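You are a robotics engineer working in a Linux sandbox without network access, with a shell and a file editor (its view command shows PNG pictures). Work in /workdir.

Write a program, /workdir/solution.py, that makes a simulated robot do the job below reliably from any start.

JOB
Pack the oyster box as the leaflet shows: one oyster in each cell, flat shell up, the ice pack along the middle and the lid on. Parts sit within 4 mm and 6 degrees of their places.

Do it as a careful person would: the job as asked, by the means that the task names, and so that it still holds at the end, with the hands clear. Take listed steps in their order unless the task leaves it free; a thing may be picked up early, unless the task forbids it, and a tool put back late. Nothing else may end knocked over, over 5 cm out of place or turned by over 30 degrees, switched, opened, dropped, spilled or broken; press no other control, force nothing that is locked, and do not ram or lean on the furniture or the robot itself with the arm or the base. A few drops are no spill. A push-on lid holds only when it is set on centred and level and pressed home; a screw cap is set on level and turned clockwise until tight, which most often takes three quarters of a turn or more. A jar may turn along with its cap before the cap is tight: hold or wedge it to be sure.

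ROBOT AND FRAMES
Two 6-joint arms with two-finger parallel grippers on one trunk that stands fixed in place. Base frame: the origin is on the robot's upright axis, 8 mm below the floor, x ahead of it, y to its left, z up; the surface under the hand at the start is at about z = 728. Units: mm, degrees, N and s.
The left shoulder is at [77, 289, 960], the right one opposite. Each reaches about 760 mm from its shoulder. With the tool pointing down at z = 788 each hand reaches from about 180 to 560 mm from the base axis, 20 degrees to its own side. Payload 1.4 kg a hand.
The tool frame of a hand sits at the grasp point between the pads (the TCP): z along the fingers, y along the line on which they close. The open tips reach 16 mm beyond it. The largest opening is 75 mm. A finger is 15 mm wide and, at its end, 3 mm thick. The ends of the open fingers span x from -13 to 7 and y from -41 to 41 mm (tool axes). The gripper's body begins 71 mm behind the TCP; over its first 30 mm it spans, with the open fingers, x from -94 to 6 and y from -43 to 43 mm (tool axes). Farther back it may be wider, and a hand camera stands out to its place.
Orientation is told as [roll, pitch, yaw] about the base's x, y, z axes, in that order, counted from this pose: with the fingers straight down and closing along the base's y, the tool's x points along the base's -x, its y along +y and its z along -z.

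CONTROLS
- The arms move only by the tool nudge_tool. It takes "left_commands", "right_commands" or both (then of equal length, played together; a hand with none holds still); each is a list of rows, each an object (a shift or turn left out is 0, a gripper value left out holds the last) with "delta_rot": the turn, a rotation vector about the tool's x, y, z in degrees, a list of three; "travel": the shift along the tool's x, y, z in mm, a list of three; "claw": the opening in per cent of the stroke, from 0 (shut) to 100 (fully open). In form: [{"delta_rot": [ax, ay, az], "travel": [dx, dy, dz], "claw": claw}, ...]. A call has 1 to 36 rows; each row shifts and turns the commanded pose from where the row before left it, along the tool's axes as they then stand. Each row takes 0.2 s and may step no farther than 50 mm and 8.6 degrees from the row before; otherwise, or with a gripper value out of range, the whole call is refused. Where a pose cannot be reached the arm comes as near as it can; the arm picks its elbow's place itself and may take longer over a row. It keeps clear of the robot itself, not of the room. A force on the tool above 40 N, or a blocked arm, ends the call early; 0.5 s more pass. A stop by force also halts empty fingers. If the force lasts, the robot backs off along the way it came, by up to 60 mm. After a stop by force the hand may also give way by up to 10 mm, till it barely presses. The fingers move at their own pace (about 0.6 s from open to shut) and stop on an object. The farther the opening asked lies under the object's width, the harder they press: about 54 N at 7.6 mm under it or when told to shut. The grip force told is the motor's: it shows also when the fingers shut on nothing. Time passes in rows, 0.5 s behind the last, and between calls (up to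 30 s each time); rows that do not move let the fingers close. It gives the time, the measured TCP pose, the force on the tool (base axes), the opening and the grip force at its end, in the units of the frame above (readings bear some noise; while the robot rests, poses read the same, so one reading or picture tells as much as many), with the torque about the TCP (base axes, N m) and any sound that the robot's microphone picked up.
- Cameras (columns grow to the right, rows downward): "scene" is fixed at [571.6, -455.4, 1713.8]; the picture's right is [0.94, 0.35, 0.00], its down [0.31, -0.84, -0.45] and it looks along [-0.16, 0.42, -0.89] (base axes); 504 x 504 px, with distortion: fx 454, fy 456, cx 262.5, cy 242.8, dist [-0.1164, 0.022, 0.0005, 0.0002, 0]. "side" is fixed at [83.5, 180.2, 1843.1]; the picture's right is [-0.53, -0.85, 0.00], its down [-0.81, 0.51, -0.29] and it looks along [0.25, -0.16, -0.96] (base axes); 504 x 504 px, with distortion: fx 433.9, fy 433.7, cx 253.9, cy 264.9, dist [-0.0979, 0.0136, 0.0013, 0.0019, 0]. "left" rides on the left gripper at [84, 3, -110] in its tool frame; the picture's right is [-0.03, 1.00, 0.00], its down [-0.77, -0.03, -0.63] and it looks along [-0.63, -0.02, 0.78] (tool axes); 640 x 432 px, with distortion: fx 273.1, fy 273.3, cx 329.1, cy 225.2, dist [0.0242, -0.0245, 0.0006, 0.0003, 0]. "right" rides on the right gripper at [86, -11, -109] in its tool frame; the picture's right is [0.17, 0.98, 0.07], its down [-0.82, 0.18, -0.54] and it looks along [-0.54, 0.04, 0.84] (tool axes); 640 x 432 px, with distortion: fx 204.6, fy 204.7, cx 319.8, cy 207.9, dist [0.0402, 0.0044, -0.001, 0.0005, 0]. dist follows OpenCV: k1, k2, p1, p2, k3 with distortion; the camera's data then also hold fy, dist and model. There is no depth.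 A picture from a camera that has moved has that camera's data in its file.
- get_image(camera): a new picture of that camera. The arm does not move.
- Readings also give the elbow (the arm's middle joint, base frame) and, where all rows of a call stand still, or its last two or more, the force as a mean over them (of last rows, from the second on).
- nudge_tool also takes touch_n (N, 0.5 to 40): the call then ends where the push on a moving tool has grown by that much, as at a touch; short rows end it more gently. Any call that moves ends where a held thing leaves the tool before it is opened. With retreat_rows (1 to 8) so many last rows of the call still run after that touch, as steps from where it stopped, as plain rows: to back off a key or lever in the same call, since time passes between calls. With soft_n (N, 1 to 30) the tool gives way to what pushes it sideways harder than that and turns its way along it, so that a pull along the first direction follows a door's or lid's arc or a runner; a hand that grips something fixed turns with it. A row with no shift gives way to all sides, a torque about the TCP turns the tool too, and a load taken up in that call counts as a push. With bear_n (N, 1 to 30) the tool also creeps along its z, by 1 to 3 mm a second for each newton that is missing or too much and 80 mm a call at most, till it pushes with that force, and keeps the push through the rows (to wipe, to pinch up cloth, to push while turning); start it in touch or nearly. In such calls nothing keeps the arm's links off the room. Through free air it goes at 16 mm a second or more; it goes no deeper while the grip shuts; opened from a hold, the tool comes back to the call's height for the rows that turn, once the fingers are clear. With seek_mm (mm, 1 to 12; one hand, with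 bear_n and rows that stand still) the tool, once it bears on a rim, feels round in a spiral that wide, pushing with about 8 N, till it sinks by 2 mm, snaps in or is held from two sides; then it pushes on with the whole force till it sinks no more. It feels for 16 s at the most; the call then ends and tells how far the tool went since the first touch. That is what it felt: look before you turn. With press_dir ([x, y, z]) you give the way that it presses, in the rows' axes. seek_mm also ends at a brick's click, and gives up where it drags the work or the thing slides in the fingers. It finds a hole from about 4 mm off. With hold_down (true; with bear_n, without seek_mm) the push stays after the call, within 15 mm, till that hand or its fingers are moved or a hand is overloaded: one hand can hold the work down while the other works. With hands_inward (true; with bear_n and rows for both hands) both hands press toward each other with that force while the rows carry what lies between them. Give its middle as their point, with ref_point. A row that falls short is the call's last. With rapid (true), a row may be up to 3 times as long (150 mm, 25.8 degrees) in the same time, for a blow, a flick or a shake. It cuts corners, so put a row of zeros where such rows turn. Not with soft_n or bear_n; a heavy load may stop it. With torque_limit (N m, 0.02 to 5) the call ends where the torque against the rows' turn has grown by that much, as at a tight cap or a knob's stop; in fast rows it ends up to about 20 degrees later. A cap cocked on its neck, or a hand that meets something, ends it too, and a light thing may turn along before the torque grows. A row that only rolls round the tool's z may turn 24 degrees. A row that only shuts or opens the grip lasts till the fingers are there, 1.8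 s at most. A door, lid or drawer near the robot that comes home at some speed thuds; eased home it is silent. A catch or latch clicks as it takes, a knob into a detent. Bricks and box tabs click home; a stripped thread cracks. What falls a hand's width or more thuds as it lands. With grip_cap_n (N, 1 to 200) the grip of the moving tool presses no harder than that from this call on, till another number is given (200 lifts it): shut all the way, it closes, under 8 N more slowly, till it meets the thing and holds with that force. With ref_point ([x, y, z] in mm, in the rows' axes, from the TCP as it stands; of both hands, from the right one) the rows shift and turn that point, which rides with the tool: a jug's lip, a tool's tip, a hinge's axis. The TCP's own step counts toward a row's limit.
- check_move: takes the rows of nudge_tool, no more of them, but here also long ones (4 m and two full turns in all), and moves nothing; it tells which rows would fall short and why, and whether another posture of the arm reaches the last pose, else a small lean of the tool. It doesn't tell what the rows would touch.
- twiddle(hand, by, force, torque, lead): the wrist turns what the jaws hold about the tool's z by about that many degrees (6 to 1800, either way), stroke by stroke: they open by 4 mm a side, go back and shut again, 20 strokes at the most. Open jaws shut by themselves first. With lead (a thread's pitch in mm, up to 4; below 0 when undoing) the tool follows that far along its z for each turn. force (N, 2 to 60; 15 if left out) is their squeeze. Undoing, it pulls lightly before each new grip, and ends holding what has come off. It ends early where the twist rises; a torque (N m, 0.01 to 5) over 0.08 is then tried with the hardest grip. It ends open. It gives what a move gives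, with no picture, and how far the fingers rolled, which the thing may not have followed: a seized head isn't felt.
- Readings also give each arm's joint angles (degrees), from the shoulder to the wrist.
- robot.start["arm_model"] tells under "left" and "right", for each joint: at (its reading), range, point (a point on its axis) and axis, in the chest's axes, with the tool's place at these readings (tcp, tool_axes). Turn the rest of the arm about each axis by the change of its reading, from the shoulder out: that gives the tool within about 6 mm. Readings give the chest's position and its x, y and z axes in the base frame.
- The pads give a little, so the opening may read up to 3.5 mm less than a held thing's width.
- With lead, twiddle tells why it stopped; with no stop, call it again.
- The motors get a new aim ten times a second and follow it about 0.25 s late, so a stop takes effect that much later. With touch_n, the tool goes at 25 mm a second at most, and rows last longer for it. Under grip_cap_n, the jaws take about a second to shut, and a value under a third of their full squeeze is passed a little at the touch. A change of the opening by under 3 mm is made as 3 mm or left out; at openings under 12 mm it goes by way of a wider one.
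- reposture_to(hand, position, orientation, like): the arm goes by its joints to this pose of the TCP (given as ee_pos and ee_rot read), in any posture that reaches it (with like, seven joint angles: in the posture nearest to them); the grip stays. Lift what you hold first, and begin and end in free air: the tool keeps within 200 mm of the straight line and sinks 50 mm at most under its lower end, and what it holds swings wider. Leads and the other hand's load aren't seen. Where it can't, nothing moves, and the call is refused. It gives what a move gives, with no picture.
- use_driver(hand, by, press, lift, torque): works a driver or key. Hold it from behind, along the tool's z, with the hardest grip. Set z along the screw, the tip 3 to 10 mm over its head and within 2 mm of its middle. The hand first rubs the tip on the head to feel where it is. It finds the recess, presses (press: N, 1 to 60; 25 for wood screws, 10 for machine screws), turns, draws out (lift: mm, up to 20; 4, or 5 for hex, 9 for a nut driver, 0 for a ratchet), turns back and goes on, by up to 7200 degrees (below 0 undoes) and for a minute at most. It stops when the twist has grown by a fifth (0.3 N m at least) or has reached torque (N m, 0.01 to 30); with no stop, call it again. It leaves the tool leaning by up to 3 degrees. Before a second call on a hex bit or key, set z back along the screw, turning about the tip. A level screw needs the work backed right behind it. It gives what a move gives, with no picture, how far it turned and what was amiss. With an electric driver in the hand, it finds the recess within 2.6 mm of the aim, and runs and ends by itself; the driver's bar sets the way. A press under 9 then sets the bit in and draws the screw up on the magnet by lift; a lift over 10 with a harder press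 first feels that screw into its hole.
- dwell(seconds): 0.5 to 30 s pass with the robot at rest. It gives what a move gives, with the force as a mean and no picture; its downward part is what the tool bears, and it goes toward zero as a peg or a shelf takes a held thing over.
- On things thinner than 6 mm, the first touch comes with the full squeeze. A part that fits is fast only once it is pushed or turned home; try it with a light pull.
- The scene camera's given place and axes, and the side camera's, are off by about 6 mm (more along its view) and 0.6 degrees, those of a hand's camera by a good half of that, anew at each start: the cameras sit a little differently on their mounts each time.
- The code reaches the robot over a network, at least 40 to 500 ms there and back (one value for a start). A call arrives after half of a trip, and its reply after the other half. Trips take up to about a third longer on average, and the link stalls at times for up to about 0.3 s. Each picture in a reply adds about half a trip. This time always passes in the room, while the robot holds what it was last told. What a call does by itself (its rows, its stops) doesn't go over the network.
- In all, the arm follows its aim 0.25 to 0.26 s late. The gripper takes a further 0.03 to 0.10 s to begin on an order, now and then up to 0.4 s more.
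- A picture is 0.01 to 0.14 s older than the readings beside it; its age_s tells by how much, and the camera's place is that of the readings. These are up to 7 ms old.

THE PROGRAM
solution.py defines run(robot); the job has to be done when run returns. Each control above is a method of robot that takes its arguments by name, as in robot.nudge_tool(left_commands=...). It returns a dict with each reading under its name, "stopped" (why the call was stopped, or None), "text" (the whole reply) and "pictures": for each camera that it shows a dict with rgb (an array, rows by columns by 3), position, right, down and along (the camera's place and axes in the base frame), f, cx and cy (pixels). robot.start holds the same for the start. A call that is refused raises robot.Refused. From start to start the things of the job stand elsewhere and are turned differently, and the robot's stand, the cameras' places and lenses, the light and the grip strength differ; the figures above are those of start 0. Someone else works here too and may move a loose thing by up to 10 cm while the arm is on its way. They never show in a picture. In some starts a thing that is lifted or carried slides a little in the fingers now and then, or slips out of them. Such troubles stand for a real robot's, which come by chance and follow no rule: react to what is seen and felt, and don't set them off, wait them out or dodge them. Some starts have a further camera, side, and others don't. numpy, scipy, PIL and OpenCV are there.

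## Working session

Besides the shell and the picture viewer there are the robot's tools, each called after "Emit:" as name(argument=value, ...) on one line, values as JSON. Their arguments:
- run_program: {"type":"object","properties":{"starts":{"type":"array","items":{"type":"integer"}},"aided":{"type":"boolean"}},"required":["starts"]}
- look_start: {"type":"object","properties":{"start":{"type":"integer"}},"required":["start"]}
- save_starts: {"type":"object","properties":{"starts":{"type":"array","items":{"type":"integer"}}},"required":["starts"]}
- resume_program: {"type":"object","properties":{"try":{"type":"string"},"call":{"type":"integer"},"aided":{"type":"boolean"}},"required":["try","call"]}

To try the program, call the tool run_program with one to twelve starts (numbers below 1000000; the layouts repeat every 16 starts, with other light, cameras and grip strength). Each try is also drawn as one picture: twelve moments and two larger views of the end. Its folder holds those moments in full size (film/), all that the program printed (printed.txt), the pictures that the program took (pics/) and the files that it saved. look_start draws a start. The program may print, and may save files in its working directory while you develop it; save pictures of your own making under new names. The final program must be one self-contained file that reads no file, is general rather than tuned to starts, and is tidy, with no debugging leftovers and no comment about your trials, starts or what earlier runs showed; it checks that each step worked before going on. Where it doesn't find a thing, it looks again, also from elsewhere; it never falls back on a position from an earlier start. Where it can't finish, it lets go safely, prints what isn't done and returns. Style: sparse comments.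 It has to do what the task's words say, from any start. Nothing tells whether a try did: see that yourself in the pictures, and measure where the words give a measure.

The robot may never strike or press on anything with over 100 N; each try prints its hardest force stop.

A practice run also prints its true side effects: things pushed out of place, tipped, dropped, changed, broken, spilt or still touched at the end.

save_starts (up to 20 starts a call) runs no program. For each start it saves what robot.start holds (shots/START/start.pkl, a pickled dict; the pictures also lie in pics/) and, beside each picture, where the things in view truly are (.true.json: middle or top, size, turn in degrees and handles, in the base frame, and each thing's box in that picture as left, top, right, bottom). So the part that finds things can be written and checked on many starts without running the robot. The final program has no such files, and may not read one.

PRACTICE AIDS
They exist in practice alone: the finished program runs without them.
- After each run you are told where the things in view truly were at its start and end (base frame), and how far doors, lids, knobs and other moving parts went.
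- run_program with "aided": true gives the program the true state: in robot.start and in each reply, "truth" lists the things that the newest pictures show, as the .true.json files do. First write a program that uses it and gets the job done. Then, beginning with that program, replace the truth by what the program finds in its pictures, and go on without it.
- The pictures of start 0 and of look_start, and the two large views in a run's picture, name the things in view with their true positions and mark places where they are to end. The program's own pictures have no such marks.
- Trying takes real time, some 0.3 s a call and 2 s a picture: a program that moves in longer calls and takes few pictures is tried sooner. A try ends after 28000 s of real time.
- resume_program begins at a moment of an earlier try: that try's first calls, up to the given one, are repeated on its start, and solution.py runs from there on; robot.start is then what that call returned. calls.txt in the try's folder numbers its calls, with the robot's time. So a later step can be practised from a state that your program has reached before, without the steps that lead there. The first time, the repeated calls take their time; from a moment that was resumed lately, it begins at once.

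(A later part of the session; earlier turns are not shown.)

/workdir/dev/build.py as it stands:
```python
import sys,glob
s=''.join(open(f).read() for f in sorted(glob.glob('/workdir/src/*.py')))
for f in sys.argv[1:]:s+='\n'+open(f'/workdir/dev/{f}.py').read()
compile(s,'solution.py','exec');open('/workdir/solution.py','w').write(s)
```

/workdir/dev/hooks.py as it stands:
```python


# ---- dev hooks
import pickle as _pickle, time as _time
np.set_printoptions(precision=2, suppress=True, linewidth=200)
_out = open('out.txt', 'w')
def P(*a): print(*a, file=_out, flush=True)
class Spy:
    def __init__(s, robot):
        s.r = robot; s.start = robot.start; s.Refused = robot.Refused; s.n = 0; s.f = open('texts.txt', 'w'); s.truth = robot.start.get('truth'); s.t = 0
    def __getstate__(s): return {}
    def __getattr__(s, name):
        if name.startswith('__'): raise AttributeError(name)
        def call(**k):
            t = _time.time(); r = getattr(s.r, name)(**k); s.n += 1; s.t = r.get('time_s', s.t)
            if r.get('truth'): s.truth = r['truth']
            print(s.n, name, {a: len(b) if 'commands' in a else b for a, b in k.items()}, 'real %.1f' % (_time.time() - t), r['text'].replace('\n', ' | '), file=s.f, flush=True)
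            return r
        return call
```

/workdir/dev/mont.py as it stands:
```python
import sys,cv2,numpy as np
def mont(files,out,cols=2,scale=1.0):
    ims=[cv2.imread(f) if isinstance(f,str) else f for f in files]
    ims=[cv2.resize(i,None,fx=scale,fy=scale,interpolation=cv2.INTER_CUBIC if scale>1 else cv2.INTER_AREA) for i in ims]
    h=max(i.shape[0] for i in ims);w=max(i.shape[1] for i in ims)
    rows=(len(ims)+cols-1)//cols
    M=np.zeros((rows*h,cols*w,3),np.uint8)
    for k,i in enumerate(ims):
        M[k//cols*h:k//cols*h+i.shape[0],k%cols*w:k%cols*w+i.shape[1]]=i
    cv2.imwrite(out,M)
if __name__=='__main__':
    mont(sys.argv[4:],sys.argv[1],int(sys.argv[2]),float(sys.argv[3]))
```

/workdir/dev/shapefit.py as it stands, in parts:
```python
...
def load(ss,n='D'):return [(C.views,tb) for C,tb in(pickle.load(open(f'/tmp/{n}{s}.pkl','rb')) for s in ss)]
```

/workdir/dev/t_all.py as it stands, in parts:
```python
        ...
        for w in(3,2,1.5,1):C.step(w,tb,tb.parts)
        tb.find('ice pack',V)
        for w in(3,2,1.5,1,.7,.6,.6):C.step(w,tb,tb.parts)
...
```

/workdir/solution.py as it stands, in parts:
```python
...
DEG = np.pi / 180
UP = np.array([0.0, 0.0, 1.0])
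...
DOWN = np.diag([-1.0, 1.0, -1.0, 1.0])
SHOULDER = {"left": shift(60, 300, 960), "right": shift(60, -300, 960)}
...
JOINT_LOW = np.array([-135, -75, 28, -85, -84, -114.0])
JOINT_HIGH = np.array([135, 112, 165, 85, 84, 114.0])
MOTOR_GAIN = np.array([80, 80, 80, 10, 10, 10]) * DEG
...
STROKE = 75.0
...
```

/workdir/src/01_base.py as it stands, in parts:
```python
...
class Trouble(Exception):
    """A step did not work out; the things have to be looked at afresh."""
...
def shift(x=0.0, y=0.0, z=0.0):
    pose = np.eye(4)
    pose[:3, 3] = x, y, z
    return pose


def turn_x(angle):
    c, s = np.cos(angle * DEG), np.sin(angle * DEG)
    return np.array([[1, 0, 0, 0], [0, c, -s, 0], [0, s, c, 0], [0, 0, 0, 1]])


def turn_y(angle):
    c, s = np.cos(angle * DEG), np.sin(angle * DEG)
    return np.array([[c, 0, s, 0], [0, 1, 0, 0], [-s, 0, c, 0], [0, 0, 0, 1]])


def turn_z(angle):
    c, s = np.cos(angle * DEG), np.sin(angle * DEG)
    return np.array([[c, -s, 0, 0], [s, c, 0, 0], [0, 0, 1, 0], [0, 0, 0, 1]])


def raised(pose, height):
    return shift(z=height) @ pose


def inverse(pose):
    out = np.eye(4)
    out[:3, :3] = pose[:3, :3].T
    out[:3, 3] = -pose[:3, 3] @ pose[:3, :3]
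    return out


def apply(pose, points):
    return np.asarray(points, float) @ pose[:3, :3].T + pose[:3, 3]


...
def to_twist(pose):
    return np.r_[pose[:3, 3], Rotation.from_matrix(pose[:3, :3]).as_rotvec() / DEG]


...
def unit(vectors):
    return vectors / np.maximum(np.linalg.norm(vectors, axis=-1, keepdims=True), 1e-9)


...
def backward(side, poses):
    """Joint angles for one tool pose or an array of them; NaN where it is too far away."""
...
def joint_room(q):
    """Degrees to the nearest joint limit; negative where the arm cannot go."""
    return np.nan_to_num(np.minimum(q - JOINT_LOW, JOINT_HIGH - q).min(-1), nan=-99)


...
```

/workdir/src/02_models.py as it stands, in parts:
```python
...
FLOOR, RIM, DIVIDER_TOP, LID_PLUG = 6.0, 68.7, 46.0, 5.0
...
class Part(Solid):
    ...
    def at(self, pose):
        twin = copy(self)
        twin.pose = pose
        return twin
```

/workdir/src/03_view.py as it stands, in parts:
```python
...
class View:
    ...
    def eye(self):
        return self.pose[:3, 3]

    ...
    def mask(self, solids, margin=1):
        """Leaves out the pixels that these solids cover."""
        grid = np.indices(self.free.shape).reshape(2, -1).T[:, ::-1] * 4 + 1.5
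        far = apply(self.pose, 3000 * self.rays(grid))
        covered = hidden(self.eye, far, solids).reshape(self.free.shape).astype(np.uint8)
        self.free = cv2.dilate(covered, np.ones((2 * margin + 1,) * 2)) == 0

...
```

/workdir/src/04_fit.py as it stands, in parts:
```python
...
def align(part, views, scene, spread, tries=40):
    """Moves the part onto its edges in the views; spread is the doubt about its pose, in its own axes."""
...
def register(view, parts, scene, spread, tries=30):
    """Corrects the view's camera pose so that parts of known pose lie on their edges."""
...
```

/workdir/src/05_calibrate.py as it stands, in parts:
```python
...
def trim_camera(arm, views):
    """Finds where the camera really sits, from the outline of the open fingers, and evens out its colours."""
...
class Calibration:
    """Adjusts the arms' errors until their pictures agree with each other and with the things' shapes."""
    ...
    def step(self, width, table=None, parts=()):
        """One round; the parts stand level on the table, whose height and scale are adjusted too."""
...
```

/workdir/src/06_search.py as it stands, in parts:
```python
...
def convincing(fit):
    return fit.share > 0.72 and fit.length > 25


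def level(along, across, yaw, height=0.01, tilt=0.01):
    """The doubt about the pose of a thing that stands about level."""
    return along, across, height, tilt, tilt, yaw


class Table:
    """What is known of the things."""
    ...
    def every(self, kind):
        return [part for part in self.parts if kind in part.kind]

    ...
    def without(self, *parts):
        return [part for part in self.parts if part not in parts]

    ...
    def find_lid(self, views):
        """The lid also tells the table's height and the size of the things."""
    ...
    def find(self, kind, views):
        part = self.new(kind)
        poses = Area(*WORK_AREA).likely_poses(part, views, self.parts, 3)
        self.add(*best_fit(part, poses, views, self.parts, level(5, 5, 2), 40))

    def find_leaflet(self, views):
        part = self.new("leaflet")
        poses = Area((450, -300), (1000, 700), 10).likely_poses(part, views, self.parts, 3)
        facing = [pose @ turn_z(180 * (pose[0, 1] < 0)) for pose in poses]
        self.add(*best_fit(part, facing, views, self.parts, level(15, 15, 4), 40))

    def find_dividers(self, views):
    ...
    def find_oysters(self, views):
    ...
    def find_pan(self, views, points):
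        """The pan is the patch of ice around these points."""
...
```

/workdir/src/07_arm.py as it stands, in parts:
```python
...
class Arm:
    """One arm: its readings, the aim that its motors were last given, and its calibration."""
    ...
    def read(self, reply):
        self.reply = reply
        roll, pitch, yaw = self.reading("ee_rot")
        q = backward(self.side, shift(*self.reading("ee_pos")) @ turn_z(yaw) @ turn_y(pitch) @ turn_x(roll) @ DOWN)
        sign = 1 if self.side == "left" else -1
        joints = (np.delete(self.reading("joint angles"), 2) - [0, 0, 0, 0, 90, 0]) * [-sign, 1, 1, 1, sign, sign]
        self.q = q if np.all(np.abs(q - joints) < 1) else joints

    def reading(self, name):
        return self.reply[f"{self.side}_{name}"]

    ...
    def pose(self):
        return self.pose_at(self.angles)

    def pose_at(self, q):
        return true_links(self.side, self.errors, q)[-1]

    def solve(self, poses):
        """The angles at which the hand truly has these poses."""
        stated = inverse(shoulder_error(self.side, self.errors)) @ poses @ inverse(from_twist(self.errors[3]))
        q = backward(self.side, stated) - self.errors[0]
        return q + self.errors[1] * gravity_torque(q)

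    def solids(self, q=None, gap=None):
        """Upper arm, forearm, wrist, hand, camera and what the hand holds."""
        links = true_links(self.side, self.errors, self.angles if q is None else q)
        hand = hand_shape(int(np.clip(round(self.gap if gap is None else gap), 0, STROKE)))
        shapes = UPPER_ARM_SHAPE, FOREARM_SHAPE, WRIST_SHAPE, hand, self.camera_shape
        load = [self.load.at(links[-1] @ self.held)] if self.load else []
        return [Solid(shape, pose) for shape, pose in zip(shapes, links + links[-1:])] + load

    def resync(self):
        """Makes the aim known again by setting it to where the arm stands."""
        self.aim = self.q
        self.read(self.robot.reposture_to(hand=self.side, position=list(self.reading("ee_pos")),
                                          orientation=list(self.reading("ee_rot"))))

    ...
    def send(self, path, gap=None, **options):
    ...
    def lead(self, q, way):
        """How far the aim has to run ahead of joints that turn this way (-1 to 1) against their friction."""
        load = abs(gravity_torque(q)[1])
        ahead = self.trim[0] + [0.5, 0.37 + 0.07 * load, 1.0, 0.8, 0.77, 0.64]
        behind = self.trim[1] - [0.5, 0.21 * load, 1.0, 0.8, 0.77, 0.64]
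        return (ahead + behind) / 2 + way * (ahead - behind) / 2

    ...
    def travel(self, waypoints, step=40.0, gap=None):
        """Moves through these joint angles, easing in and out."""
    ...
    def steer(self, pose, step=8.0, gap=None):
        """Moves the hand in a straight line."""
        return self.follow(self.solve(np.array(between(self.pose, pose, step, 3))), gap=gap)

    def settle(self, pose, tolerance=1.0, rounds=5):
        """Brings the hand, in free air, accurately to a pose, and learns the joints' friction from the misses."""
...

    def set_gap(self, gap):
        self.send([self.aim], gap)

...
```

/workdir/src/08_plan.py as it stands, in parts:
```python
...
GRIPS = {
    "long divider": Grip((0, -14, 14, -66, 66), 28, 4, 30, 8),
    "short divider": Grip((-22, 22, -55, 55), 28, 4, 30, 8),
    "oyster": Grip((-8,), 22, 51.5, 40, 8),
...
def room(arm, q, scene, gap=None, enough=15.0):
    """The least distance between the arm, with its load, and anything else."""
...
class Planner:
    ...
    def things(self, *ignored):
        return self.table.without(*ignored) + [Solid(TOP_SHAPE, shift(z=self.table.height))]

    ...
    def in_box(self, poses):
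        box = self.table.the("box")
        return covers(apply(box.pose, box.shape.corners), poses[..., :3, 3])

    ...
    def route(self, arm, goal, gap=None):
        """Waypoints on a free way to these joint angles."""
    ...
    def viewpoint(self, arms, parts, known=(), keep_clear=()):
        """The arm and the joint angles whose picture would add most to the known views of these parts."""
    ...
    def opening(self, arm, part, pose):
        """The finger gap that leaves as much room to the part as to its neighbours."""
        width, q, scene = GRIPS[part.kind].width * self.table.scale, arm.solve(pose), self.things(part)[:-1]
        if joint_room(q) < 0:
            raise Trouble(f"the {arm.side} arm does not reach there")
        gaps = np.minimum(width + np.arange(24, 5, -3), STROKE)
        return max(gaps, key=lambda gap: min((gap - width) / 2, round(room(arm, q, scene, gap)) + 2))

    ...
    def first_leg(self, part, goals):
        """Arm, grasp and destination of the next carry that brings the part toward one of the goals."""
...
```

```bash
cd /workdir && cat > src/09_job.py <<'E'


# ---------------------------------------------------------------- the job

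# Poses of the left hand (place, roll, pitch, yaw) for the first look around; the right hand's are their counterparts.
SURVEY = [(300, 150, 980, 0, 0, 0), (420, 130, 930, 0, -20, -10), (380, 160, 900, 0, 0, -100),
          (400, 420, 880, -15, 0, -90), (350, 520, 900, -15, -15, -25), (330, 520, 900, 0, -10, 20),
          (300, 500, 930, 0, 0, 120), (400, 350, 900, 15, 0, 100), (450, 380, 900, 0, -25, 0),
          (320, 350, 900, 0, 8, 0), (430, 250, 870, 20, -5, -30), (350, 120, 900, 10, 0, 65)]
DOUBT_IN_HAND = {"long divider": (3, 0.6, 3, 1, 2.5, 0.6), "short divider": (3, 0.6, 3, 1, 2.5, 0.6),
                 "oyster": (2.5, 1, 2.5, 4, 6, 5), "ice pack": (3, 1, 2.5, 1.5, 4, 1), "lid": (3, 1, 2, 1, 2.5, 1)}


class Job:
    def __init__(self, robot):
        self.arms, self.table = [Arm(robot, side) for side in SHOULDER], Table()
        self.planner, self.views = Planner(self.arms, self.table), []

    # Looking

    def picture(self, arm):
        view = arm.picture()
        view.mask([arm.solids()[3], TRUNK] + self.planner.other(arm).solids()[:5])
        return view

    def tour(self, arm):
        views = []
        for x, y, z, roll, pitch, yaw in SURVEY:
            if arm.side == "right":
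                y, roll, yaw = 20 - 0.8 * y, -roll, -yaw
            q = backward(arm.side, shift(x, y, z) @ turn_z(yaw) @ turn_y(pitch) @ turn_x(roll) @ DOWN)
            arm.travel([np.clip(q, JOINT_LOW + 0.1, JOINT_HIGH - 0.1)], gap=STROKE)
            views.append(arm.picture())
        arm.travel([arm.home])
        return views

    def survey(self):
        table = self.table
        for arm in self.arms:
            arm.resync()
        self.arms[1].travel([self.arms[1].home])
        for arm in self.arms:
            views = self.tour(arm)
            trim_camera(arm, views)
            self.views += views
        calibration = Calibration(self.arms, self.views)
        for width in (20, 12, 8, 4, 2, 1, 0.7, 0.5, 0.5):
            calibration.step(width)
        table.find_lid(self.views)
        for kind in ("box", "ice pack", None):
            for width in (3, 2, 1.5, 1):
                calibration.step(width, table, table.parts)
            if kind:
                table.find(kind, self.views)
        table.find_leaflet(self.views)
        rough = table.find_dividers(self.views)
        self.views += self.look(self.arms[:1], rough, 3, self.views)
        self.views += self.look(self.arms[1:], [table.the("ice pack")], 2, self.views)
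        calibration = Calibration(self.arms, self.views)
        for width in (3, 2, 1.5, 1, 0.7, 0.6, 0.6):
            calibration.step(width, table, table.parts[:3])
        table.parts += table.find_dividers(self.views)
        for part in table.parts[-4:]:
            align(part, self.views, table.parts, level(5, 2, 1))
        table.find_oysters(self.views)
        table.find_pan(self.views, np.array([part.middle for part in table.every("oyster")]))

    def look(self, arms, parts, count, known=()):
        views = []
        for _ in range(count):
            arm, q = self.planner.viewpoint(arms, parts, [*known, *views])
            self.move(arm, q, STROKE)
            views.append(self.picture(arm))
        return views

    def confirm(self, part, views):
        """Corrects the pose of a standing part from these views."""
        twin = part.at(part.pose)
        if not convincing(align(twin, views, self.table.without(part), level(4, 3, 120 / part.shape.radius))):
            raise Trouble(f"the {part.kind} is not where it was")
        part.pose = twin.pose

    def inspect(self, arm, watcher=None):
        """Finds the box and the held part, as they stand to the hand."""
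        part, box = arm.load, self.table.the("box")
        views = [self.picture(arm)] + [self.picture(watcher) for _ in range(bool(watcher))]
        part.pose = arm.pose @ arm.held
        if self.planner.in_box(part.pose):
            self.confirm(box, views[-1:] if part.kind == "lid" else views[:1])
        for view in views[1:]:
            register(view, [box], self.table.parts, (1, 1, 1, 0.25, 0.25, 0.25))
        if not convincing(align(part, views, self.table.parts, DOUBT_IN_HAND[part.kind])):
            raise Trouble(f"the {part.kind} is not in the fingers as it was")
        arm.held = inverse(arm.pose) @ part.pose

    # Moving

    def move(self, arm, q, gap=None):
        other = self.planner.other(arm)
        if joint_room(q) < 0:
            raise Trouble(f"the {arm.side} arm does not reach there")
        if not other.load and np.abs(other.q - other.home).max() > 5:
            other.travel(self.planner.route(other, other.home))
        arm.travel(self.planner.route(arm, q, gap), 30 if arm.load else 40, gap)

    def pick(self, arm, part, taking, holding):
        rise = self.planner.rise(part.pose)
        self.move(arm, arm.solve(raised(part.pose @ taking, rise + 10)), STROKE)
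        self.confirm(part, [self.picture(arm)])
        hand = part.pose @ taking
        gap = self.planner.opening(arm, part, hand)
        back = unit(UP - hand[2, 1] * hand[:3, 1])
        arm.steer(shift(*back * 24) @ hand, gap=gap)
        arm.settle(shift(*back * 24) @ hand, 1.5)
        arm.settle(hand, 1.0, 3)
        arm.set_gap(0)
        width = GRIPS[part.kind].width * self.table.scale
        arm.load, arm.held = part, inverse(holding)
        arm.steer(raised(part.pose @ holding, rise))

    def put(self, arm, goal):
        part, box, watcher = arm.load, self.table.the("box"), None
        anchor = box if self.planner.in_box(goal) else TRUNK
        place, rise = inverse(anchor.pose) @ goal, self.planner.rise(goal)

        def hand(height):
            return raised(anchor.pose @ place, height) @ inverse(arm.held)

        self.move(arm, arm.solve(hand(rise)))
        if part.kind not in ("oyster", "ice pack"):
            part.pose = arm.pose @ arm.held
            watcher, q = self.planner.viewpoint([self.planner.other(arm)], [part, box],
                                                keep_clear=arm.solids(arm.solve(hand(0))))
            self.move(watcher, q, STROKE)
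        self.inspect(arm, watcher)
        arm.settle(hand(rise - 9))
        if "divider" in part.kind:
            arm.settle(hand(44), rounds=3)
            self.inspect(arm, watcher)
            arm.settle(hand(40), rounds=3)
            for height in (26, 12):
                arm.steer(hand(height), 5)
        elif part.kind != "lid":
            arm.settle(hand(8), rounds=2)
            self.inspect(arm)
            arm.settle(hand(5), rounds=3)
        arm.steer(hand(-2), 4)
        if watcher:
            arm.press(-UP * (25 if part.kind == "lid" else 10))
        part.pose, arm.load = anchor.pose @ place, None
        arm.set_gap(self.planner.opening(arm, part, arm.pose))
        arm.steer(raised(arm.pose, rise), 10)
        arm.set_gap(STROKE)
        self.confirm(part, [self.picture(each) for each in (arm, watcher) if each])
        return anchor is box

    def bring(self, part, places):
        box = self.table.the("box")
        while True:
            arm, taking, holding, goal = self.planner.first_leg(part, box.pose @ np.array(places))
            self.pick(arm, part, taking, holding)
            if self.put(arm, goal):
                return

    def places(self, x, y, z, yaws=(0, 180)):
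        return [shift(*np.multiply((x, y, z), self.table.scale)) @ turn_z(yaw) for yaw in yaws]
E
python3 - <<'E'
p='/workdir/src/07_arm.py';s=open(p).read()
s=s.replace('''    def set_gap(self''','''    def straining(self, q, force):
        """The aim at which the hand, if it is held at these angles, pushes with this force."""
        levers = [self.pose_at(q + step)[:3, 3] - self.pose_at(q - step)[:3, 3] for step in 0.5 * np.eye(6)]
        stretch = np.dot(levers, force) / (1000 * DEG) * (1 / MOTOR_GAIN + self.errors[1])
        return np.clip(q + stretch + self.lead(q, np.clip(stretch, -1, 1)), JOINT_LOW - 3, JOINT_HIGH + 3)

    def press(self, force):
        q = self.angles
        self.send([self.straining(q, share * force) for share in (0.15, 0.3, 0.5, 0.7, 0.9, 1, 1, 1)])
        q = self.angles
        self.send([self.straining(q, share * force) for share in (0.6, 0.3, 0, 0)])

    def set_gap(self''')
open(p,'w').write(s)
E
cat >> dev/hooks.py <<'E'
import os as _os, glob as _glob, traceback as _tb
_G = {'spy': None, 'depth': 0, 'k': 0}
def _err(a, b):
    t = to_twist(shift(*-b[:3, 3]) @ a @ inverse(b) @ shift(*b[:3, 3])); return '[%.1f %.1f %.1f|%.1f %.1f %.1f]' % tuple(t)
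def L(*a): P('%d t%.0f' % (_G['spy'].n, _G['spy'].t) + ' ' * _G['depth'], *a)
def _wrap(cls, name, before=None, after=None):
    f = getattr(cls, name) if cls else globals()[name]
    def g(*a, **k):
        if before: before(*a, **k)
        _G['depth'] += 1
        try: r = f(*a, **k)
        finally: _G['depth'] -= 1
        if after: after(r, *a, **k)
        return r
    setattr(cls, name, g) if cls else globals().__setitem__(name, g)
_follow = open('follow.pkl', 'wb'); _aligns = open('aligns.pkl', 'wb')
def _b_follow(s, *a, **k): _G['from'] = s.angles
def _a_follow(r, s, path, *a, **k): _pickle.dump((_G['spy'].n, s.side, _G['from'], np.array(path), r, s.angles, s.trim.copy(), s.load and s.load.kind), _follow); _follow.flush()
_wrap(Arm, 'follow', _b_follow, _a_follow)
_wrap(Arm, 'steer', lambda s, p, *a, **k: _G.update(e=_err(s.pose, p)), lambda r, s, p, *a, **k: L('steer', _G['e'], '->', _err(s.pose, p)))
_wrap(Arm, 'press', lambda s, *a, **k: _G.update(p=s.pose), lambda r, s, f, *a, **k: L('press', f, 'moved', _err(s.pose, _G['p'])))
_wrap(Arm, 'set_gap', None, lambda r, s, g, *a, **k: L('gap %.1f -> %.1f F %.0f' % (g, s.gap, s.reading('gripper_force'))))
_wrap(Arm, 'read', None, lambda r, s, rep: [L('TEXT', l) for l in rep.get('text', '').split('\n') if any(w in l.lower() for w in ('sound', 'heard', 'short', 'stop', 'click', 'thud'))] if _G['spy'] else 0)
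_wrap(Job, 'pick', lambda s, arm, p, g, *a, **k: L('PICK', arm.side, p.kind, p.pose[:3, 3].round(), 'x%.0f p%.0f r%.0f' % (apply(g, PAD)[0], np.arcsin(g[2, 0]) / DEG, np.arcsin(g[2, 1]) / DEG)))
_wrap(Job, 'put', lambda s, arm, goal, *a, **k: L('PUT', arm.load.kind, goal[:3, 3].round()))
def _bare(v):
    v = copy(v); v.arm = None; v.rgb = cv2.imencode('.jpg', v.rgb[..., ::-1], [1, 97])[1]; return v
def _lite(p): return (p.kind, p.pose.copy()) if isinstance(p, Part) and p.kind != 'pan' else None
def _b_align(part, *a, **k): _G['a'] = part.pose
def _a_align(r, part, views, scene, spread, *a, **k):
    if len(views) > 4 or _G.get('quiet'): return
    _G['k'] += 1; L('align#%d' % _G['k'], part.kind, '%.2f %.0f' % r, to_twist(inverse(_G['a']) @ part.pose).round(1))
    _pickle.dump((_G['k'], _G['job'].table.scale, part.kind, _G['a'], part.pose, [_bare(v) for v in views], [_lite(p) for p in scene if p is not part and _lite(p)], spread), _aligns); _aligns.flush()
_wrap(None, 'align', _b_align, _a_align)
_wrap(None, 'best_fit', lambda *a, **k: _G.update(quiet=1), lambda r, *a, **k: _G.update(quiet=0))
def save(job):
    keep = [(a.robot, a.reply) for a in job.arms]
    for a in job.arms: a.robot, a.reply = None, {k: v for k, v in a.reply.items() if k != 'pictures'}
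    views, first = job.views, not _glob.glob('ck_*')
    if not first: job.views = []
    _pickle.dump(job, open('ck_%d.pkl' % _G['spy'].n, 'wb')); L('checkpoint'); job.views = views
    for a, k in zip(job.arms, keep): a.robot, a.reply = k
class _Un(_pickle.Unpickler):
    def find_class(s, m, n): return globals()[n] if n in globals() and isinstance(globals()[n], type) and 'numpy' not in m else super().find_class(m, n)
def begin(robot, resume=None):
    import sys, types
    if __name__ not in sys.modules or getattr(sys.modules[__name__], 'Job', 0) is not Job:
        m = types.ModuleType('sol_dev'); m.__dict__.update(globals()); sys.modules['sol_dev'] = m
        for c in list(globals().values()):
            if isinstance(c, type) and c.__module__ == __name__: c.__module__ = 'sol_dev'
    robot = _G['spy'] = Spy(robot)
    if resume:
        job = _Un(open(f'/workdir/runs/{resume[0]}/ck_{resume[1]}.pkl', 'rb')).load(); robot.n = resume[1]
        for a in job.arms: a.robot = robot; a.read(robot.start)
    else: job = Job(robot)
    _G['job'] = job
    return job
E
cat > dev/x_1.py <<'E'
def run(robot):
    job=begin(robot);tb=job.table
    try:
        job.survey();save(job)
        job.bring(tb.the('long'),job.places(0,0,FLOOR));save(job)
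        for p,x in zip(tb.every('short'),(-41,41)):job.bring(p,job.places(x,0,FLOOR,(90,-90)));save(job)
    except Exception:P(_tb.format_exc())
E
python3 dev/build.py hooks x_1
```

```text
(no output)
```

Emit:
run_program(starts=[24,27], aided=true)

```text
start 24: the program ran to its end; ended at 457 s after 169 calls; force stops 0; side effects: none; picture: runs/010_start24/film.png
truly, at the start (base frame, mm): oyster box middle [367.0, 100.0, 744.0], turned 11.0 degrees; long divider middle [460.0, 364.0, 738.0], turned -83.0 degrees; short divider middle [492.0, 383.0, 738.0], turned 96.0 degrees; short divider middle [525.0, 387.0, 738.0], turned 96.0 degrees; cupped oyster middle [443.0, -87.0, 734.0], turned -125.0 degrees; cupped oyster middle [427.0, -189.0, 734.0], turned -68.0 degrees; cupped oyster middle [469.0, -256.0, 734.0], turned -50.0 degrees; cupped oyster middle [324.0, -105.0, 734.0], turned -51.0 degrees; cupped oyster middle [322.0, -185.0, 734.0], turned 103.0 degrees; cupped oyster middle [321.0, -298.0, 734.0], turned 84.0 degrees; ice pack middle [556.0, -108.0, 720.0], turned -78.0 degrees; box lid middle [286.0, 390.0, 725.0], turned -83.0 degrees; ice pan middle [387.0, -194.0, 721.0], turned -82.0 degrees
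truly, at the end (base frame, mm): oyster box middle [364.0, 103.0, 744.0], turned 11.0 degrees; long divider middle [364.0, 103.0, 735.0], turned -169.0 degrees; short divider middle [326.0, 96.0, 735.0], turned -79.0 degrees; short divider middle [402.0, 110.0, 735.0], turned -79.0 degrees; cupped oyster middle [443.0, -87.0, 734.0], turned -125.0 degrees; cupped oyster middle [427.0, -189.0, 734.0], turned -68.0 degrees; cupped oyster middle [469.0, -256.0, 734.0], turned -50.0 degrees; cupped oyster middle [324.0, -105.0, 734.0], turned -51.0 degrees; cupped oyster middle [322.0, -185.0, 734.0], turned 103.0 degrees; cupped oyster middle [321.0, -298.0, 734.0], turned 84.0 degrees; ice pack middle [556.0, -108.0, 720.0], turned -78.0 degrees; box lid middle [286.0, 390.0, 725.0], turned -83.0 degrees; ice pan middle [387.0, -194.0, 721.0], turned -82.0 degrees; leaflet middle [713.0, 130.0, 836.0], turned -90.0 degrees; divider block middle [492.0, 383.0, 721.0], turned -84.0 degrees

start 27: the program ran to its end; ended at 179 s after 64 calls; force stops 0; side effects: none; picture: runs/010_start27/film.png
truly, at the start (base frame, mm): oyster box middle [489.0, 73.0, 764.0], turned -83.0 degrees; long divider middle [700.0, 356.0, 757.0], turned -102.0 degrees; short divider middle [736.0, 349.0, 757.0], turned 78.0 degrees; short divider middle [772.0, 341.0, 757.0], turned 78.0 degrees; cupped oyster middle [511.0, -173.0, 752.0], turned -99.0 degrees; cupped oyster middle [498.0, -276.0, 752.0], turned 0.0 degrees; cupped oyster middle [469.0, -352.0, 752.0], turned -146.0 degrees; cupped oyster middle [408.0, -156.0, 752.0], turned -70.0 degrees; cupped oyster middle [398.0, -246.0, 752.0], turned 7.0 degrees; cupped oyster middle [364.0,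 -328.0, 752.0], turned 85.0 degrees; ice pack middle [646.0, -218.0, 738.0], turned -108.0 degrees; box lid middle [555.0, 378.0, 744.0], turned -106.0 degrees; ice pan middle [436.0, -261.0, 738.0], turned -105.0 degrees
truly, at the end (base frame, mm): oyster box middle [489.0, 73.0, 764.0], turned -83.0 degrees; long divider middle [700.0, 356.0, 757.0], turned -102.0 degrees; short divider middle [736.0, 349.0, 757.0], turned 78.0 degrees; short divider middle [772.0, 341.0, 757.0], turned 78.0 degrees; cupped oyster middle [511.0, -173.0, 752.0], turned -99.0 degrees; cupped oyster middle [498.0, -276.0, 752.0], turned 0.0 degrees; cupped oyster middle [469.0, -352.0, 752.0], turned -146.0 degrees; cupped oyster middle [408.0, -156.0, 752.0], turned -70.0 degrees; cupped oyster middle [398.0, -246.0, 752.0], turned 7.0 degrees; cupped oyster middle [364.0, -328.0, 752.0], turned 85.0 degrees; ice pack middle [646.0, -218.0, 738.0], turned -108.0 degrees; box lid middle [555.0, 378.0, 744.0], turned -106.0 degrees; ice pan middle [436.0, -261.0, 738.0], turned -105.0 degrees; leaflet middle [902.0, 96.0, 853.0], turned -106.0 degrees
```

```bash
cd /workdir && head -62 runs/010_start24/out.txt; grep -v steer runs/010_start24/out.txt | tail -32; tail -3 runs/010_start27/out.txt; ls runs/010_start27
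```

```text
65 t192 checkpoint
65 t192 PICK left long divider [457. 365. 721.] x0 p0 r0
69 t231  align#1 long divider 0.98 195 [ 1.8  2.   0.  -0.  -0.  -0.4]
70 t234  steer [-1.5 2.8 16.4|-0.0 0.1 0.1] -> [0.1 0.2 0.8|-0.0 0.2 -0.0]
71 t236  steer [0.1 0.2 24.8|-0.0 0.2 -0.0] -> [-1.3 -0.6 0.8|0.1 0.2 -0.0]
72 t238  steer [-1.3 -0.6 0.8|0.1 0.2 -0.0] -> [1.5 1.0 0.7|0.1 -0.3 0.1]
73 t240  steer [1.5 1.0 0.7|0.1 -0.3 0.1] -> [-0.8 -1.1 -1.1|-0.2 0.4 -0.0]
74 t241  gap 0.0 -> 2.9 F 55
75 t244  steer [-0.4 -0.9 -31.0|-0.2 0.3 -0.0] -> [1.8 0.7 1.8|0.2 -0.4 -0.0]
75 t244 PUT long divider [367. 101. 719.]
79 t257  align#2 box 0.92 208 [ 0.2 -1.  -0.  -0.  -0.  -0.1]
79 t257  align#3 long divider 0.91 296 [-1.6  0.1 -2.2  0.2 -0.4 -0.2]
80 t260  steer [1.8 1.1 6.5|-0.3 0.5 -0.1] -> [-1.0 0.6 -0.4|0.0 0.1 0.1]
81 t262  steer [-1.0 0.6 -0.4|0.0 0.1 0.1] -> [-0.2 0.7 -1.5|-0.0 0.2 -0.2]
82 t264  steer [-0.2 0.7 -1.5|-0.0 0.2 -0.2] -> [-0.5 -0.5 0.4|0.1 -0.0 -0.3]
83 t266  steer [-0.5 -0.5 20.2|0.1 -0.0 -0.3] -> [-0.3 -0.8 -0.8|-0.1 -0.1 -0.1]
84 t268  steer [-0.3 -0.8 -0.8|-0.1 -0.1 -0.1] -> [0.2 -0.9 -0.2|0.1 -0.3 -0.1]
86 t268  align#4 box 0.84 211 [-0.6 -0.4 -0.  -0.   0.  -0.2]
86 t268  align#5 long divider 0.86 295 [ 0.3 -0.   0.7  0.  -0.4 -0. ]
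87 t271  steer [0.6 -0.6 4.6|-0.1 0.2 0.1] -> [-1.1 0.4 -0.5|-0.2 0.1 0.0]
88 t272  steer [-1.1 0.4 -0.5|-0.2 0.1 0.0] -> [-1.2 1.1 -0.6|0.2 -0.1 -0.1]
89 t274  steer [-1.2 1.1 -0.6|0.2 -0.1 -0.1] -> [-0.8 0.9 -0.6|0.2 0.2 0.0]
90 t276  steer [-0.8 0.9 13.4|0.2 0.2 0.0] -> [-0.7 -0.1 0.4|0.1 -0.0 -0.1]
91 t279  steer [-0.7 -0.1 14.4|0.1 -0.0 -0.1] -> [-0.2 0.4 0.8|-0.0 -0.1 0.2]
92 t281  steer [-0.2 0.4 14.8|-0.0 -0.1 0.2] -> [-1.8 1.0 0.9|0.0 0.3 0.0]
94 t285  press [ -0.  -0. -10.] moved [-0.5 -0.3 -0.6|0.1 -0.0 -0.0]
95 t286  gap 27.8 -> 27.8 F 0
96 t290  steer [0.0 -0.0 -72.9|0.0 0.0 0.0] -> [0.7 -0.3 2.2|-0.2 -0.6 0.0]
97 t291  gap 75.0 -> 74.9 F 0
99 t291  align#6 long divider 0.87 348 [ 3.2 -1.3  0.  -0.  -0.   0.1]
99 t291 checkpoint
99 t291 PICK left short divider [489. 384. 721.] x-21 p0 r0
102 t304  align#7 short divider 0.99 170 [ 3.7  1.   0.  -0.  -0.   0.3]
103 t306  steer [-3.4 5.3 16.8|0.3 0.2 -0.3] -> [-1.3 0.2 0.4|0.0 0.1 -0.0]
104 t309  steer [-1.3 0.2 24.4|0.0 0.1 -0.0] -> [-1.1 0.2 0.2|0.0 0.1 -0.0]
105 t311  steer [-1.1 0.2 0.2|0.0 0.1 -0.0] -> [-1.4 0.6 0.4|0.0 0.1 -0.0]
106 t312  steer [-1.4 0.6 0.4|0.0 0.1 -0.0] -> [-0.0 1.2 0.7|0.2 -0.0 -0.0]
107 t314  gap 0.0 -> 2.6 F 55
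108 t316  steer [0.3 0.8 -29.2|0.2 -0.1 -0.0] -> [2.0 1.2 3.4|0.3 -0.8 -0.0]
108 t316 PUT short divider [329.  92. 719.]
113 t336  align#8 box 0.94 179 [ 0.2  0.6 -0.  -0.   0.  -0.1]
113 t336  align#9 short divider 0.91 207 [-3.5 -0.3 -2.7 -0.1 -0.8 -0.1]
114 t339  steer [1.4 -6.5 8.3|0.3 -0.2 0.2] -> [-0.3 -0.7 0.8|-0.2 0.0 -0.1]
115 t341  steer [-0.3 -0.7 0.8|-0.2 0.0 -0.1] -> [-2.3 0.9 -4.2|0.4 0.6 -0.1]
116 t343  steer [-2.3 0.9 -4.2|0.4 0.6 -0.1] -> [1.0 -0.5 1.8|-0.4 -0.2 0.1]
117 t344  steer [1.0 -0.5 1.8|-0.4 -0.2 0.1] -> [-0.2 -0.5 0.2|-0.0 0.2 -0.1]
118 t347  steer [-0.2 -0.5 20.1|-0.0 0.2 -0.1] -> [-1.1 -0.2 -0.2|0.1 0.2 -0.1]
119 t348  steer [-1.1 -0.2 -0.2|0.1 0.2 -0.1] -> [1.1 -0.5 -0.4|-0.1 -0.2 0.0]
120 t350  steer [1.1 -0.5 -0.4|-0.1 -0.2 0.0] -> [-1.4 -1.3 0.1|0.1 0.1 -0.0]
122 t350  align#10 box 0.93 176 [-0.   1.3 -0.  -0.  -0.  -0.1]
122 t350  align#11 short divider 0.95 198 [ 0.6  0.4 -0.   0.5 -0.1 -0.1]
123 t353  steer [-0.9 -1.8 3.8|0.1 0.5 0.1] -> [-0.2 -0.4 0.7|0.1 0.2 0.1]
124 t355  steer [-0.2 -0.4 14.7|0.1 0.2 0.1] -> [-1.7 0.4 -1.6|-0.1 0.1 0.0]
125 t358  steer [-1.7 0.4 12.4|-0.1 0.1 0.0] -> [-1.1 1.5 -0.8|0.1 0.2 -0.1]
126 t360  steer [-1.1 1.5 13.2|0.1 0.2 -0.1] -> [-1.6 1.1 1.5|0.3 0.4 -0.1]
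128 t364  press [ -0.  -0. -10.] moved [0.3 0.3 -0.3|-0.1 -0.1 0.1]
129 t365  gap 27.8 -> 27.8 F 0
130 t369  steer [-0.0 0.0 -72.9|0.0 0.0 0.0] -> [0.1 -0.7 1.2|-0.2 -0.2 -0.1]
131 t370  gap 75.0 -> 74.9 F 0
133 t370  align#12 short divider 0.83 247 [ 0.1  1.7 -0.  -0.  -0.  -0.1]
133 t370 checkpoint
133 t370 PICK left short divider [522. 388. 721.] x-21 p0 r0
86 t268  align#5 long divider 0.86 295 [ 0.3 -0.   0.7  0.  -0.4 -0. ]
94 t285  press [ -0.  -0. -10.] moved [-0.5 -0.3 -0.6|0.1 -0.0 -0.0]
95 t286  gap 27.8 -> 27.8 F 0
97 t291  gap 75.0 -> 74.9 F 0
99 t291  align#6 long divider 0.87 348 [ 3.2 -1.3  0.  -0.  -0.   0.1]
99 t291 checkpoint
99 t291 PICK left short divider [489. 384. 721.] x-21 p0 r0
102 t304  align#7 short divider 0.99 170 [ 3.7  1.   0.  -0.  -0.   0.3]
107 t314  gap 0.0 -> 2.6 F 55
108 t316 PUT short divider [329.  92. 719.]
113 t336  align#8 box 0.94 179 [ 0.2  0.6 -0.  -0.   0.  -0.1]
113 t336  align#9 short divider 0.91 207 [-3.5 -0.3 -2.7 -0.1 -0.8 -0.1]
122 t350  align#10 box 0.93 176 [-0.   1.3 -0.  -0.  -0.  -0.1]
122 t350  align#11 short divider 0.95 198 [ 0.6  0.4 -0.   0.5 -0.1 -0.1]
128 t364  press [ -0.  -0. -10.] moved [0.3 0.3 -0.3|-0.1 -0.1 0.1]
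129 t365  gap 27.8 -> 27.8 F 0
131 t370  gap 75.0 -> 74.9 F 0
133 t370  align#12 short divider 0.83 247 [ 0.1  1.7 -0.  -0.  -0.  -0.1]
133 t370 checkpoint
133 t370 PICK left short divider [522. 388. 721.] x-21 p0 r0
137 t389  align#13 short divider 0.95 173 [-2.5  2.8  0.   0.   0.   0.2]
142 t398  gap 0.0 -> 2.9 F 55
143 t401 PUT short divider [404. 108. 719.]
148 t420  align#14 box 0.84 196 [-1.2  1.1 -0.   0.  -0.   0.2]
148 t420  align#15 short divider 0.98 212 [ 1.5  0.1 -2.5  0.2 -0.1 -0.2]
157 t434  align#16 box 0.87 189 [-0.1  0.7 -0.   0.  -0.   0.1]
157 t434  align#17 short divider 0.98 211 [ 0.3 -0.   0.8  0.  -0.5 -0. ]
164 t450  press [ -0.  -0. -10.] moved [-0.1 -0.0 -0.8|-0.1 0.0 0.0]
165 t451  gap 27.8 -> 27.8 F 0
167 t456  gap 75.0 -> 74.9 F 0
169 t456  align#18 short divider 0.95 262 [-1.7  0.9 -0.  -0.   0.  -0.1]
169 t456 checkpoint
    raise Trouble(f"no hand can bring the {part.kind} to its place")
sol_dev.Trouble: no hand can bring the long divider to its place

aligns.pkl
calls.txt
ck_64.pkl
film
film.png
follow.pkl
out.txt
pics
printed.txt
solution.py
texts.txt
```

```bash
cd /workdir && cat > dev/x_2.py <<'E'
def run(robot):
    job=begin(robot,('010_start27',64));tb=job.table;arm=job.arms[0];pl=job.planner;k=tb.scale
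    try:
        b=tb.the('block');R=[]
        V=job.look([arm],[b],2);job.confirm(b,V)
        for x,y,yaw,pitch in itertools.product((-75,75),(-46,46),(90,-90),range(-45,46,5)):
            g=shift(x*k,y*k,19.5*k)@turn_z(yaw)@turn_y(pitch)@DOWN@inverse(shift(*PAD));q=arm.solve(raised(b.pose@g,20))
            if joint_room(q)>2:
                r=room(arm,arm.solve(b.pose@g),pl.things(b),36);L(x,y,yaw,pitch,q,r);R.append((r,g))
        g=max(R,key=lambda r:r[0])[1]
        job.move(arm,arm.solve(raised(b.pose@g,25)),75)
        job.confirm(b,[job.picture(arm)]+V);h=b.pose@g
        arm.steer(raised(h,14),gap=36);arm.settle(h,rounds=2);job.picture(arm);arm.set_gap(0);job.picture(arm)
        h=arm.pose
        for d in(-12,-25):arm.steer(shift(d,0,0)@h,4);L(arm.reading('contact_force'))
        job.picture(arm)
        arm.steer(shift(-25,0,8)@h,4);L(arm.reading('contact_force'));job.picture(arm);arm.steer(shift(-25,0,0)@h,4)
        arm.steer(shift(-25,25,0)@h,4);job.picture(arm)
        arm.set_gap(36);arm.steer(raised(arm.pose,30));job.picture(arm)
    except Exception:P(_tb.format_exc())
E
python3 dev/build.py hooks x_2
```

```text
(no output)
```

Emit:
resume_program(try="010_start27", call=64, aided=true)

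```text
start 27: the program ran to its end; ended at 224 s after 25 calls; force stops 0; side effects: the hand isn't clear of ob long; picture: runs/011_start27/film.png
truly, at the start (base frame, mm): oyster box middle [489.0, 73.0, 764.0], turned -83.0 degrees; long divider middle [700.0, 356.0, 757.0], turned -102.0 degrees; short divider middle [736.0, 349.0, 757.0], turned 78.0 degrees; short divider middle [772.0, 341.0, 757.0], turned 78.0 degrees; cupped oyster middle [511.0, -173.0, 752.0], turned -99.0 degrees; cupped oyster middle [498.0, -276.0, 752.0], turned 0.0 degrees; cupped oyster middle [469.0, -352.0, 752.0], turned -146.0 degrees; cupped oyster middle [408.0, -156.0, 752.0], turned -70.0 degrees; cupped oyster middle [398.0, -246.0, 752.0], turned 7.0 degrees; cupped oyster middle [364.0, -328.0, 752.0], turned 85.0 degrees; ice pack middle [646.0, -218.0, 738.0], turned -108.0 degrees; box lid middle [555.0, 378.0, 744.0], turned -106.0 degrees; ice pan middle [436.0, -261.0, 738.0], turned -105.0 degrees
truly, at the end (base frame, mm): oyster box middle [489.0, 73.0, 764.0], turned -83.0 degrees; long divider middle [682.0, 379.0, 757.0], turned -102.0 degrees; short divider middle [717.0, 368.0, 757.0], turned 78.0 degrees; short divider middle [753.0, 360.0, 757.0], turned 78.0 degrees; cupped oyster middle [511.0, -173.0, 752.0], turned -99.0 degrees; cupped oyster middle [498.0, -276.0, 752.0], turned 0.0 degrees; cupped oyster middle [469.0, -352.0, 752.0], turned -146.0 degrees; cupped oyster middle [408.0, -156.0, 752.0], turned -70.0 degrees; cupped oyster middle [398.0, -246.0, 752.0], turned 7.0 degrees; cupped oyster middle [364.0, -328.0, 752.0], turned 85.0 degrees; ice pack middle [646.0, -218.0, 738.0], turned -108.0 degrees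; box lid middle [552.0, 379.0, 744.0], turned -105.0 degrees; divider block middle [718.0, 368.0, 739.0], turned -102.0 degrees; leaflet middle [902.0, 96.0, 853.0], turned -106.0 degrees; ice pan middle [436.0, -261.0, 738.0], turned -105.0 degrees; yellow gift tin middle [337.0, -804.0, 740.0], turned -39.0 degrees
```

```bash
cd /workdir && cat runs/011_start27/out.txt; ls runs/011_start27/pics | tail -8; python3 dev/mont.py v/a.png 3 0.7 $(ls runs/011_start27/pics/*left.png | tail -6)
```

```text
70 t197 align#1 block 0.76 148 [-1.6  7.8  0.   0.  -0.  -0.3]
70 t197 -75 -46 90 -45 [ 14.92  73.81  41.18  20.38 -18.08 -23.55] -3.2683837072400266
70 t197 75 -46 90 -45 [ -0.31  58.46  73.24   1.09  -7.84 -11.92] -9.236507156635454
70 t197 75 -46 90 -40 [ -0.63  61.41  64.35  12.    -6.84 -12.33] -2.7505028991643936
70 t197 75 -46 90 -35 [ -0.94  65.85  53.06  23.82  -5.83 -12.65] -3.3391113959372234
70 t197 75 -46 90 -30 [ -1.24  73.18  36.45  38.07  -4.83 -12.87] -3.8568759473115595
72 t203 align#2 block 0.80 233 [ 0.  -0.1  0.   0.  -0.   0.1]
73 t205 steer [-1.3 -3.8 15.8|-0.3 0.1 -0.5] -> [0.2 1.0 -0.1|0.4 -0.2 0.1]
74 t207 steer [0.2 1.0 13.9|0.4 -0.2 0.1] -> [-4.6 -0.2 -1.9|-0.1 1.0 -0.2]
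75 t208 steer [-4.6 -0.2 -1.9|-0.1 1.0 -0.2] -> [0.8 0.3 2.1|0.0 0.1 -0.1]
77 t209 gap 0.0 -> 15.6 F 58
79 t212 steer [12.0 -0.0 -0.0|0.0 0.0 0.0] -> [-0.4 -0.8 0.4|-0.0 0.3 0.0]
79 t212 [4.5, 0.1, -0.8]
80 t214 steer [12.6 -0.8 0.4|-0.0 0.3 0.0] -> [-1.2 -0.4 0.2|-0.0 0.4 -0.2]
80 t214 [5.1, 0.4, 0.0]
82 t216 steer [-1.5 0.2 -8.0|-0.1 0.4 -0.2] -> [-4.2 -0.1 -5.5|-0.2 1.2 0.0]
82 t216 [5.8, 0.3, -2.3]
84 t218 steer [-4.7 -0.4 2.5|-0.1 1.2 -0.0] -> [-3.3 0.1 -0.0|0.1 1.0 0.0]
85 t221 steer [-3.3 -24.9 -0.0|0.1 1.0 0.0] -> [-1.8 -3.6 -0.2|-0.4 0.4 -0.4]
87 t222 gap 36.0 -> 36.5 F 0
88 t224 steer [0.0 0.0 -30.0|0.0 0.0 0.0] -> [1.1 0.4 4.3|-0.0 -0.5 -0.0]
104_left.json
104_left.png
106_left.json
106_left.png
110_left.json
110_left.png
113_left.json
113_left.png
```

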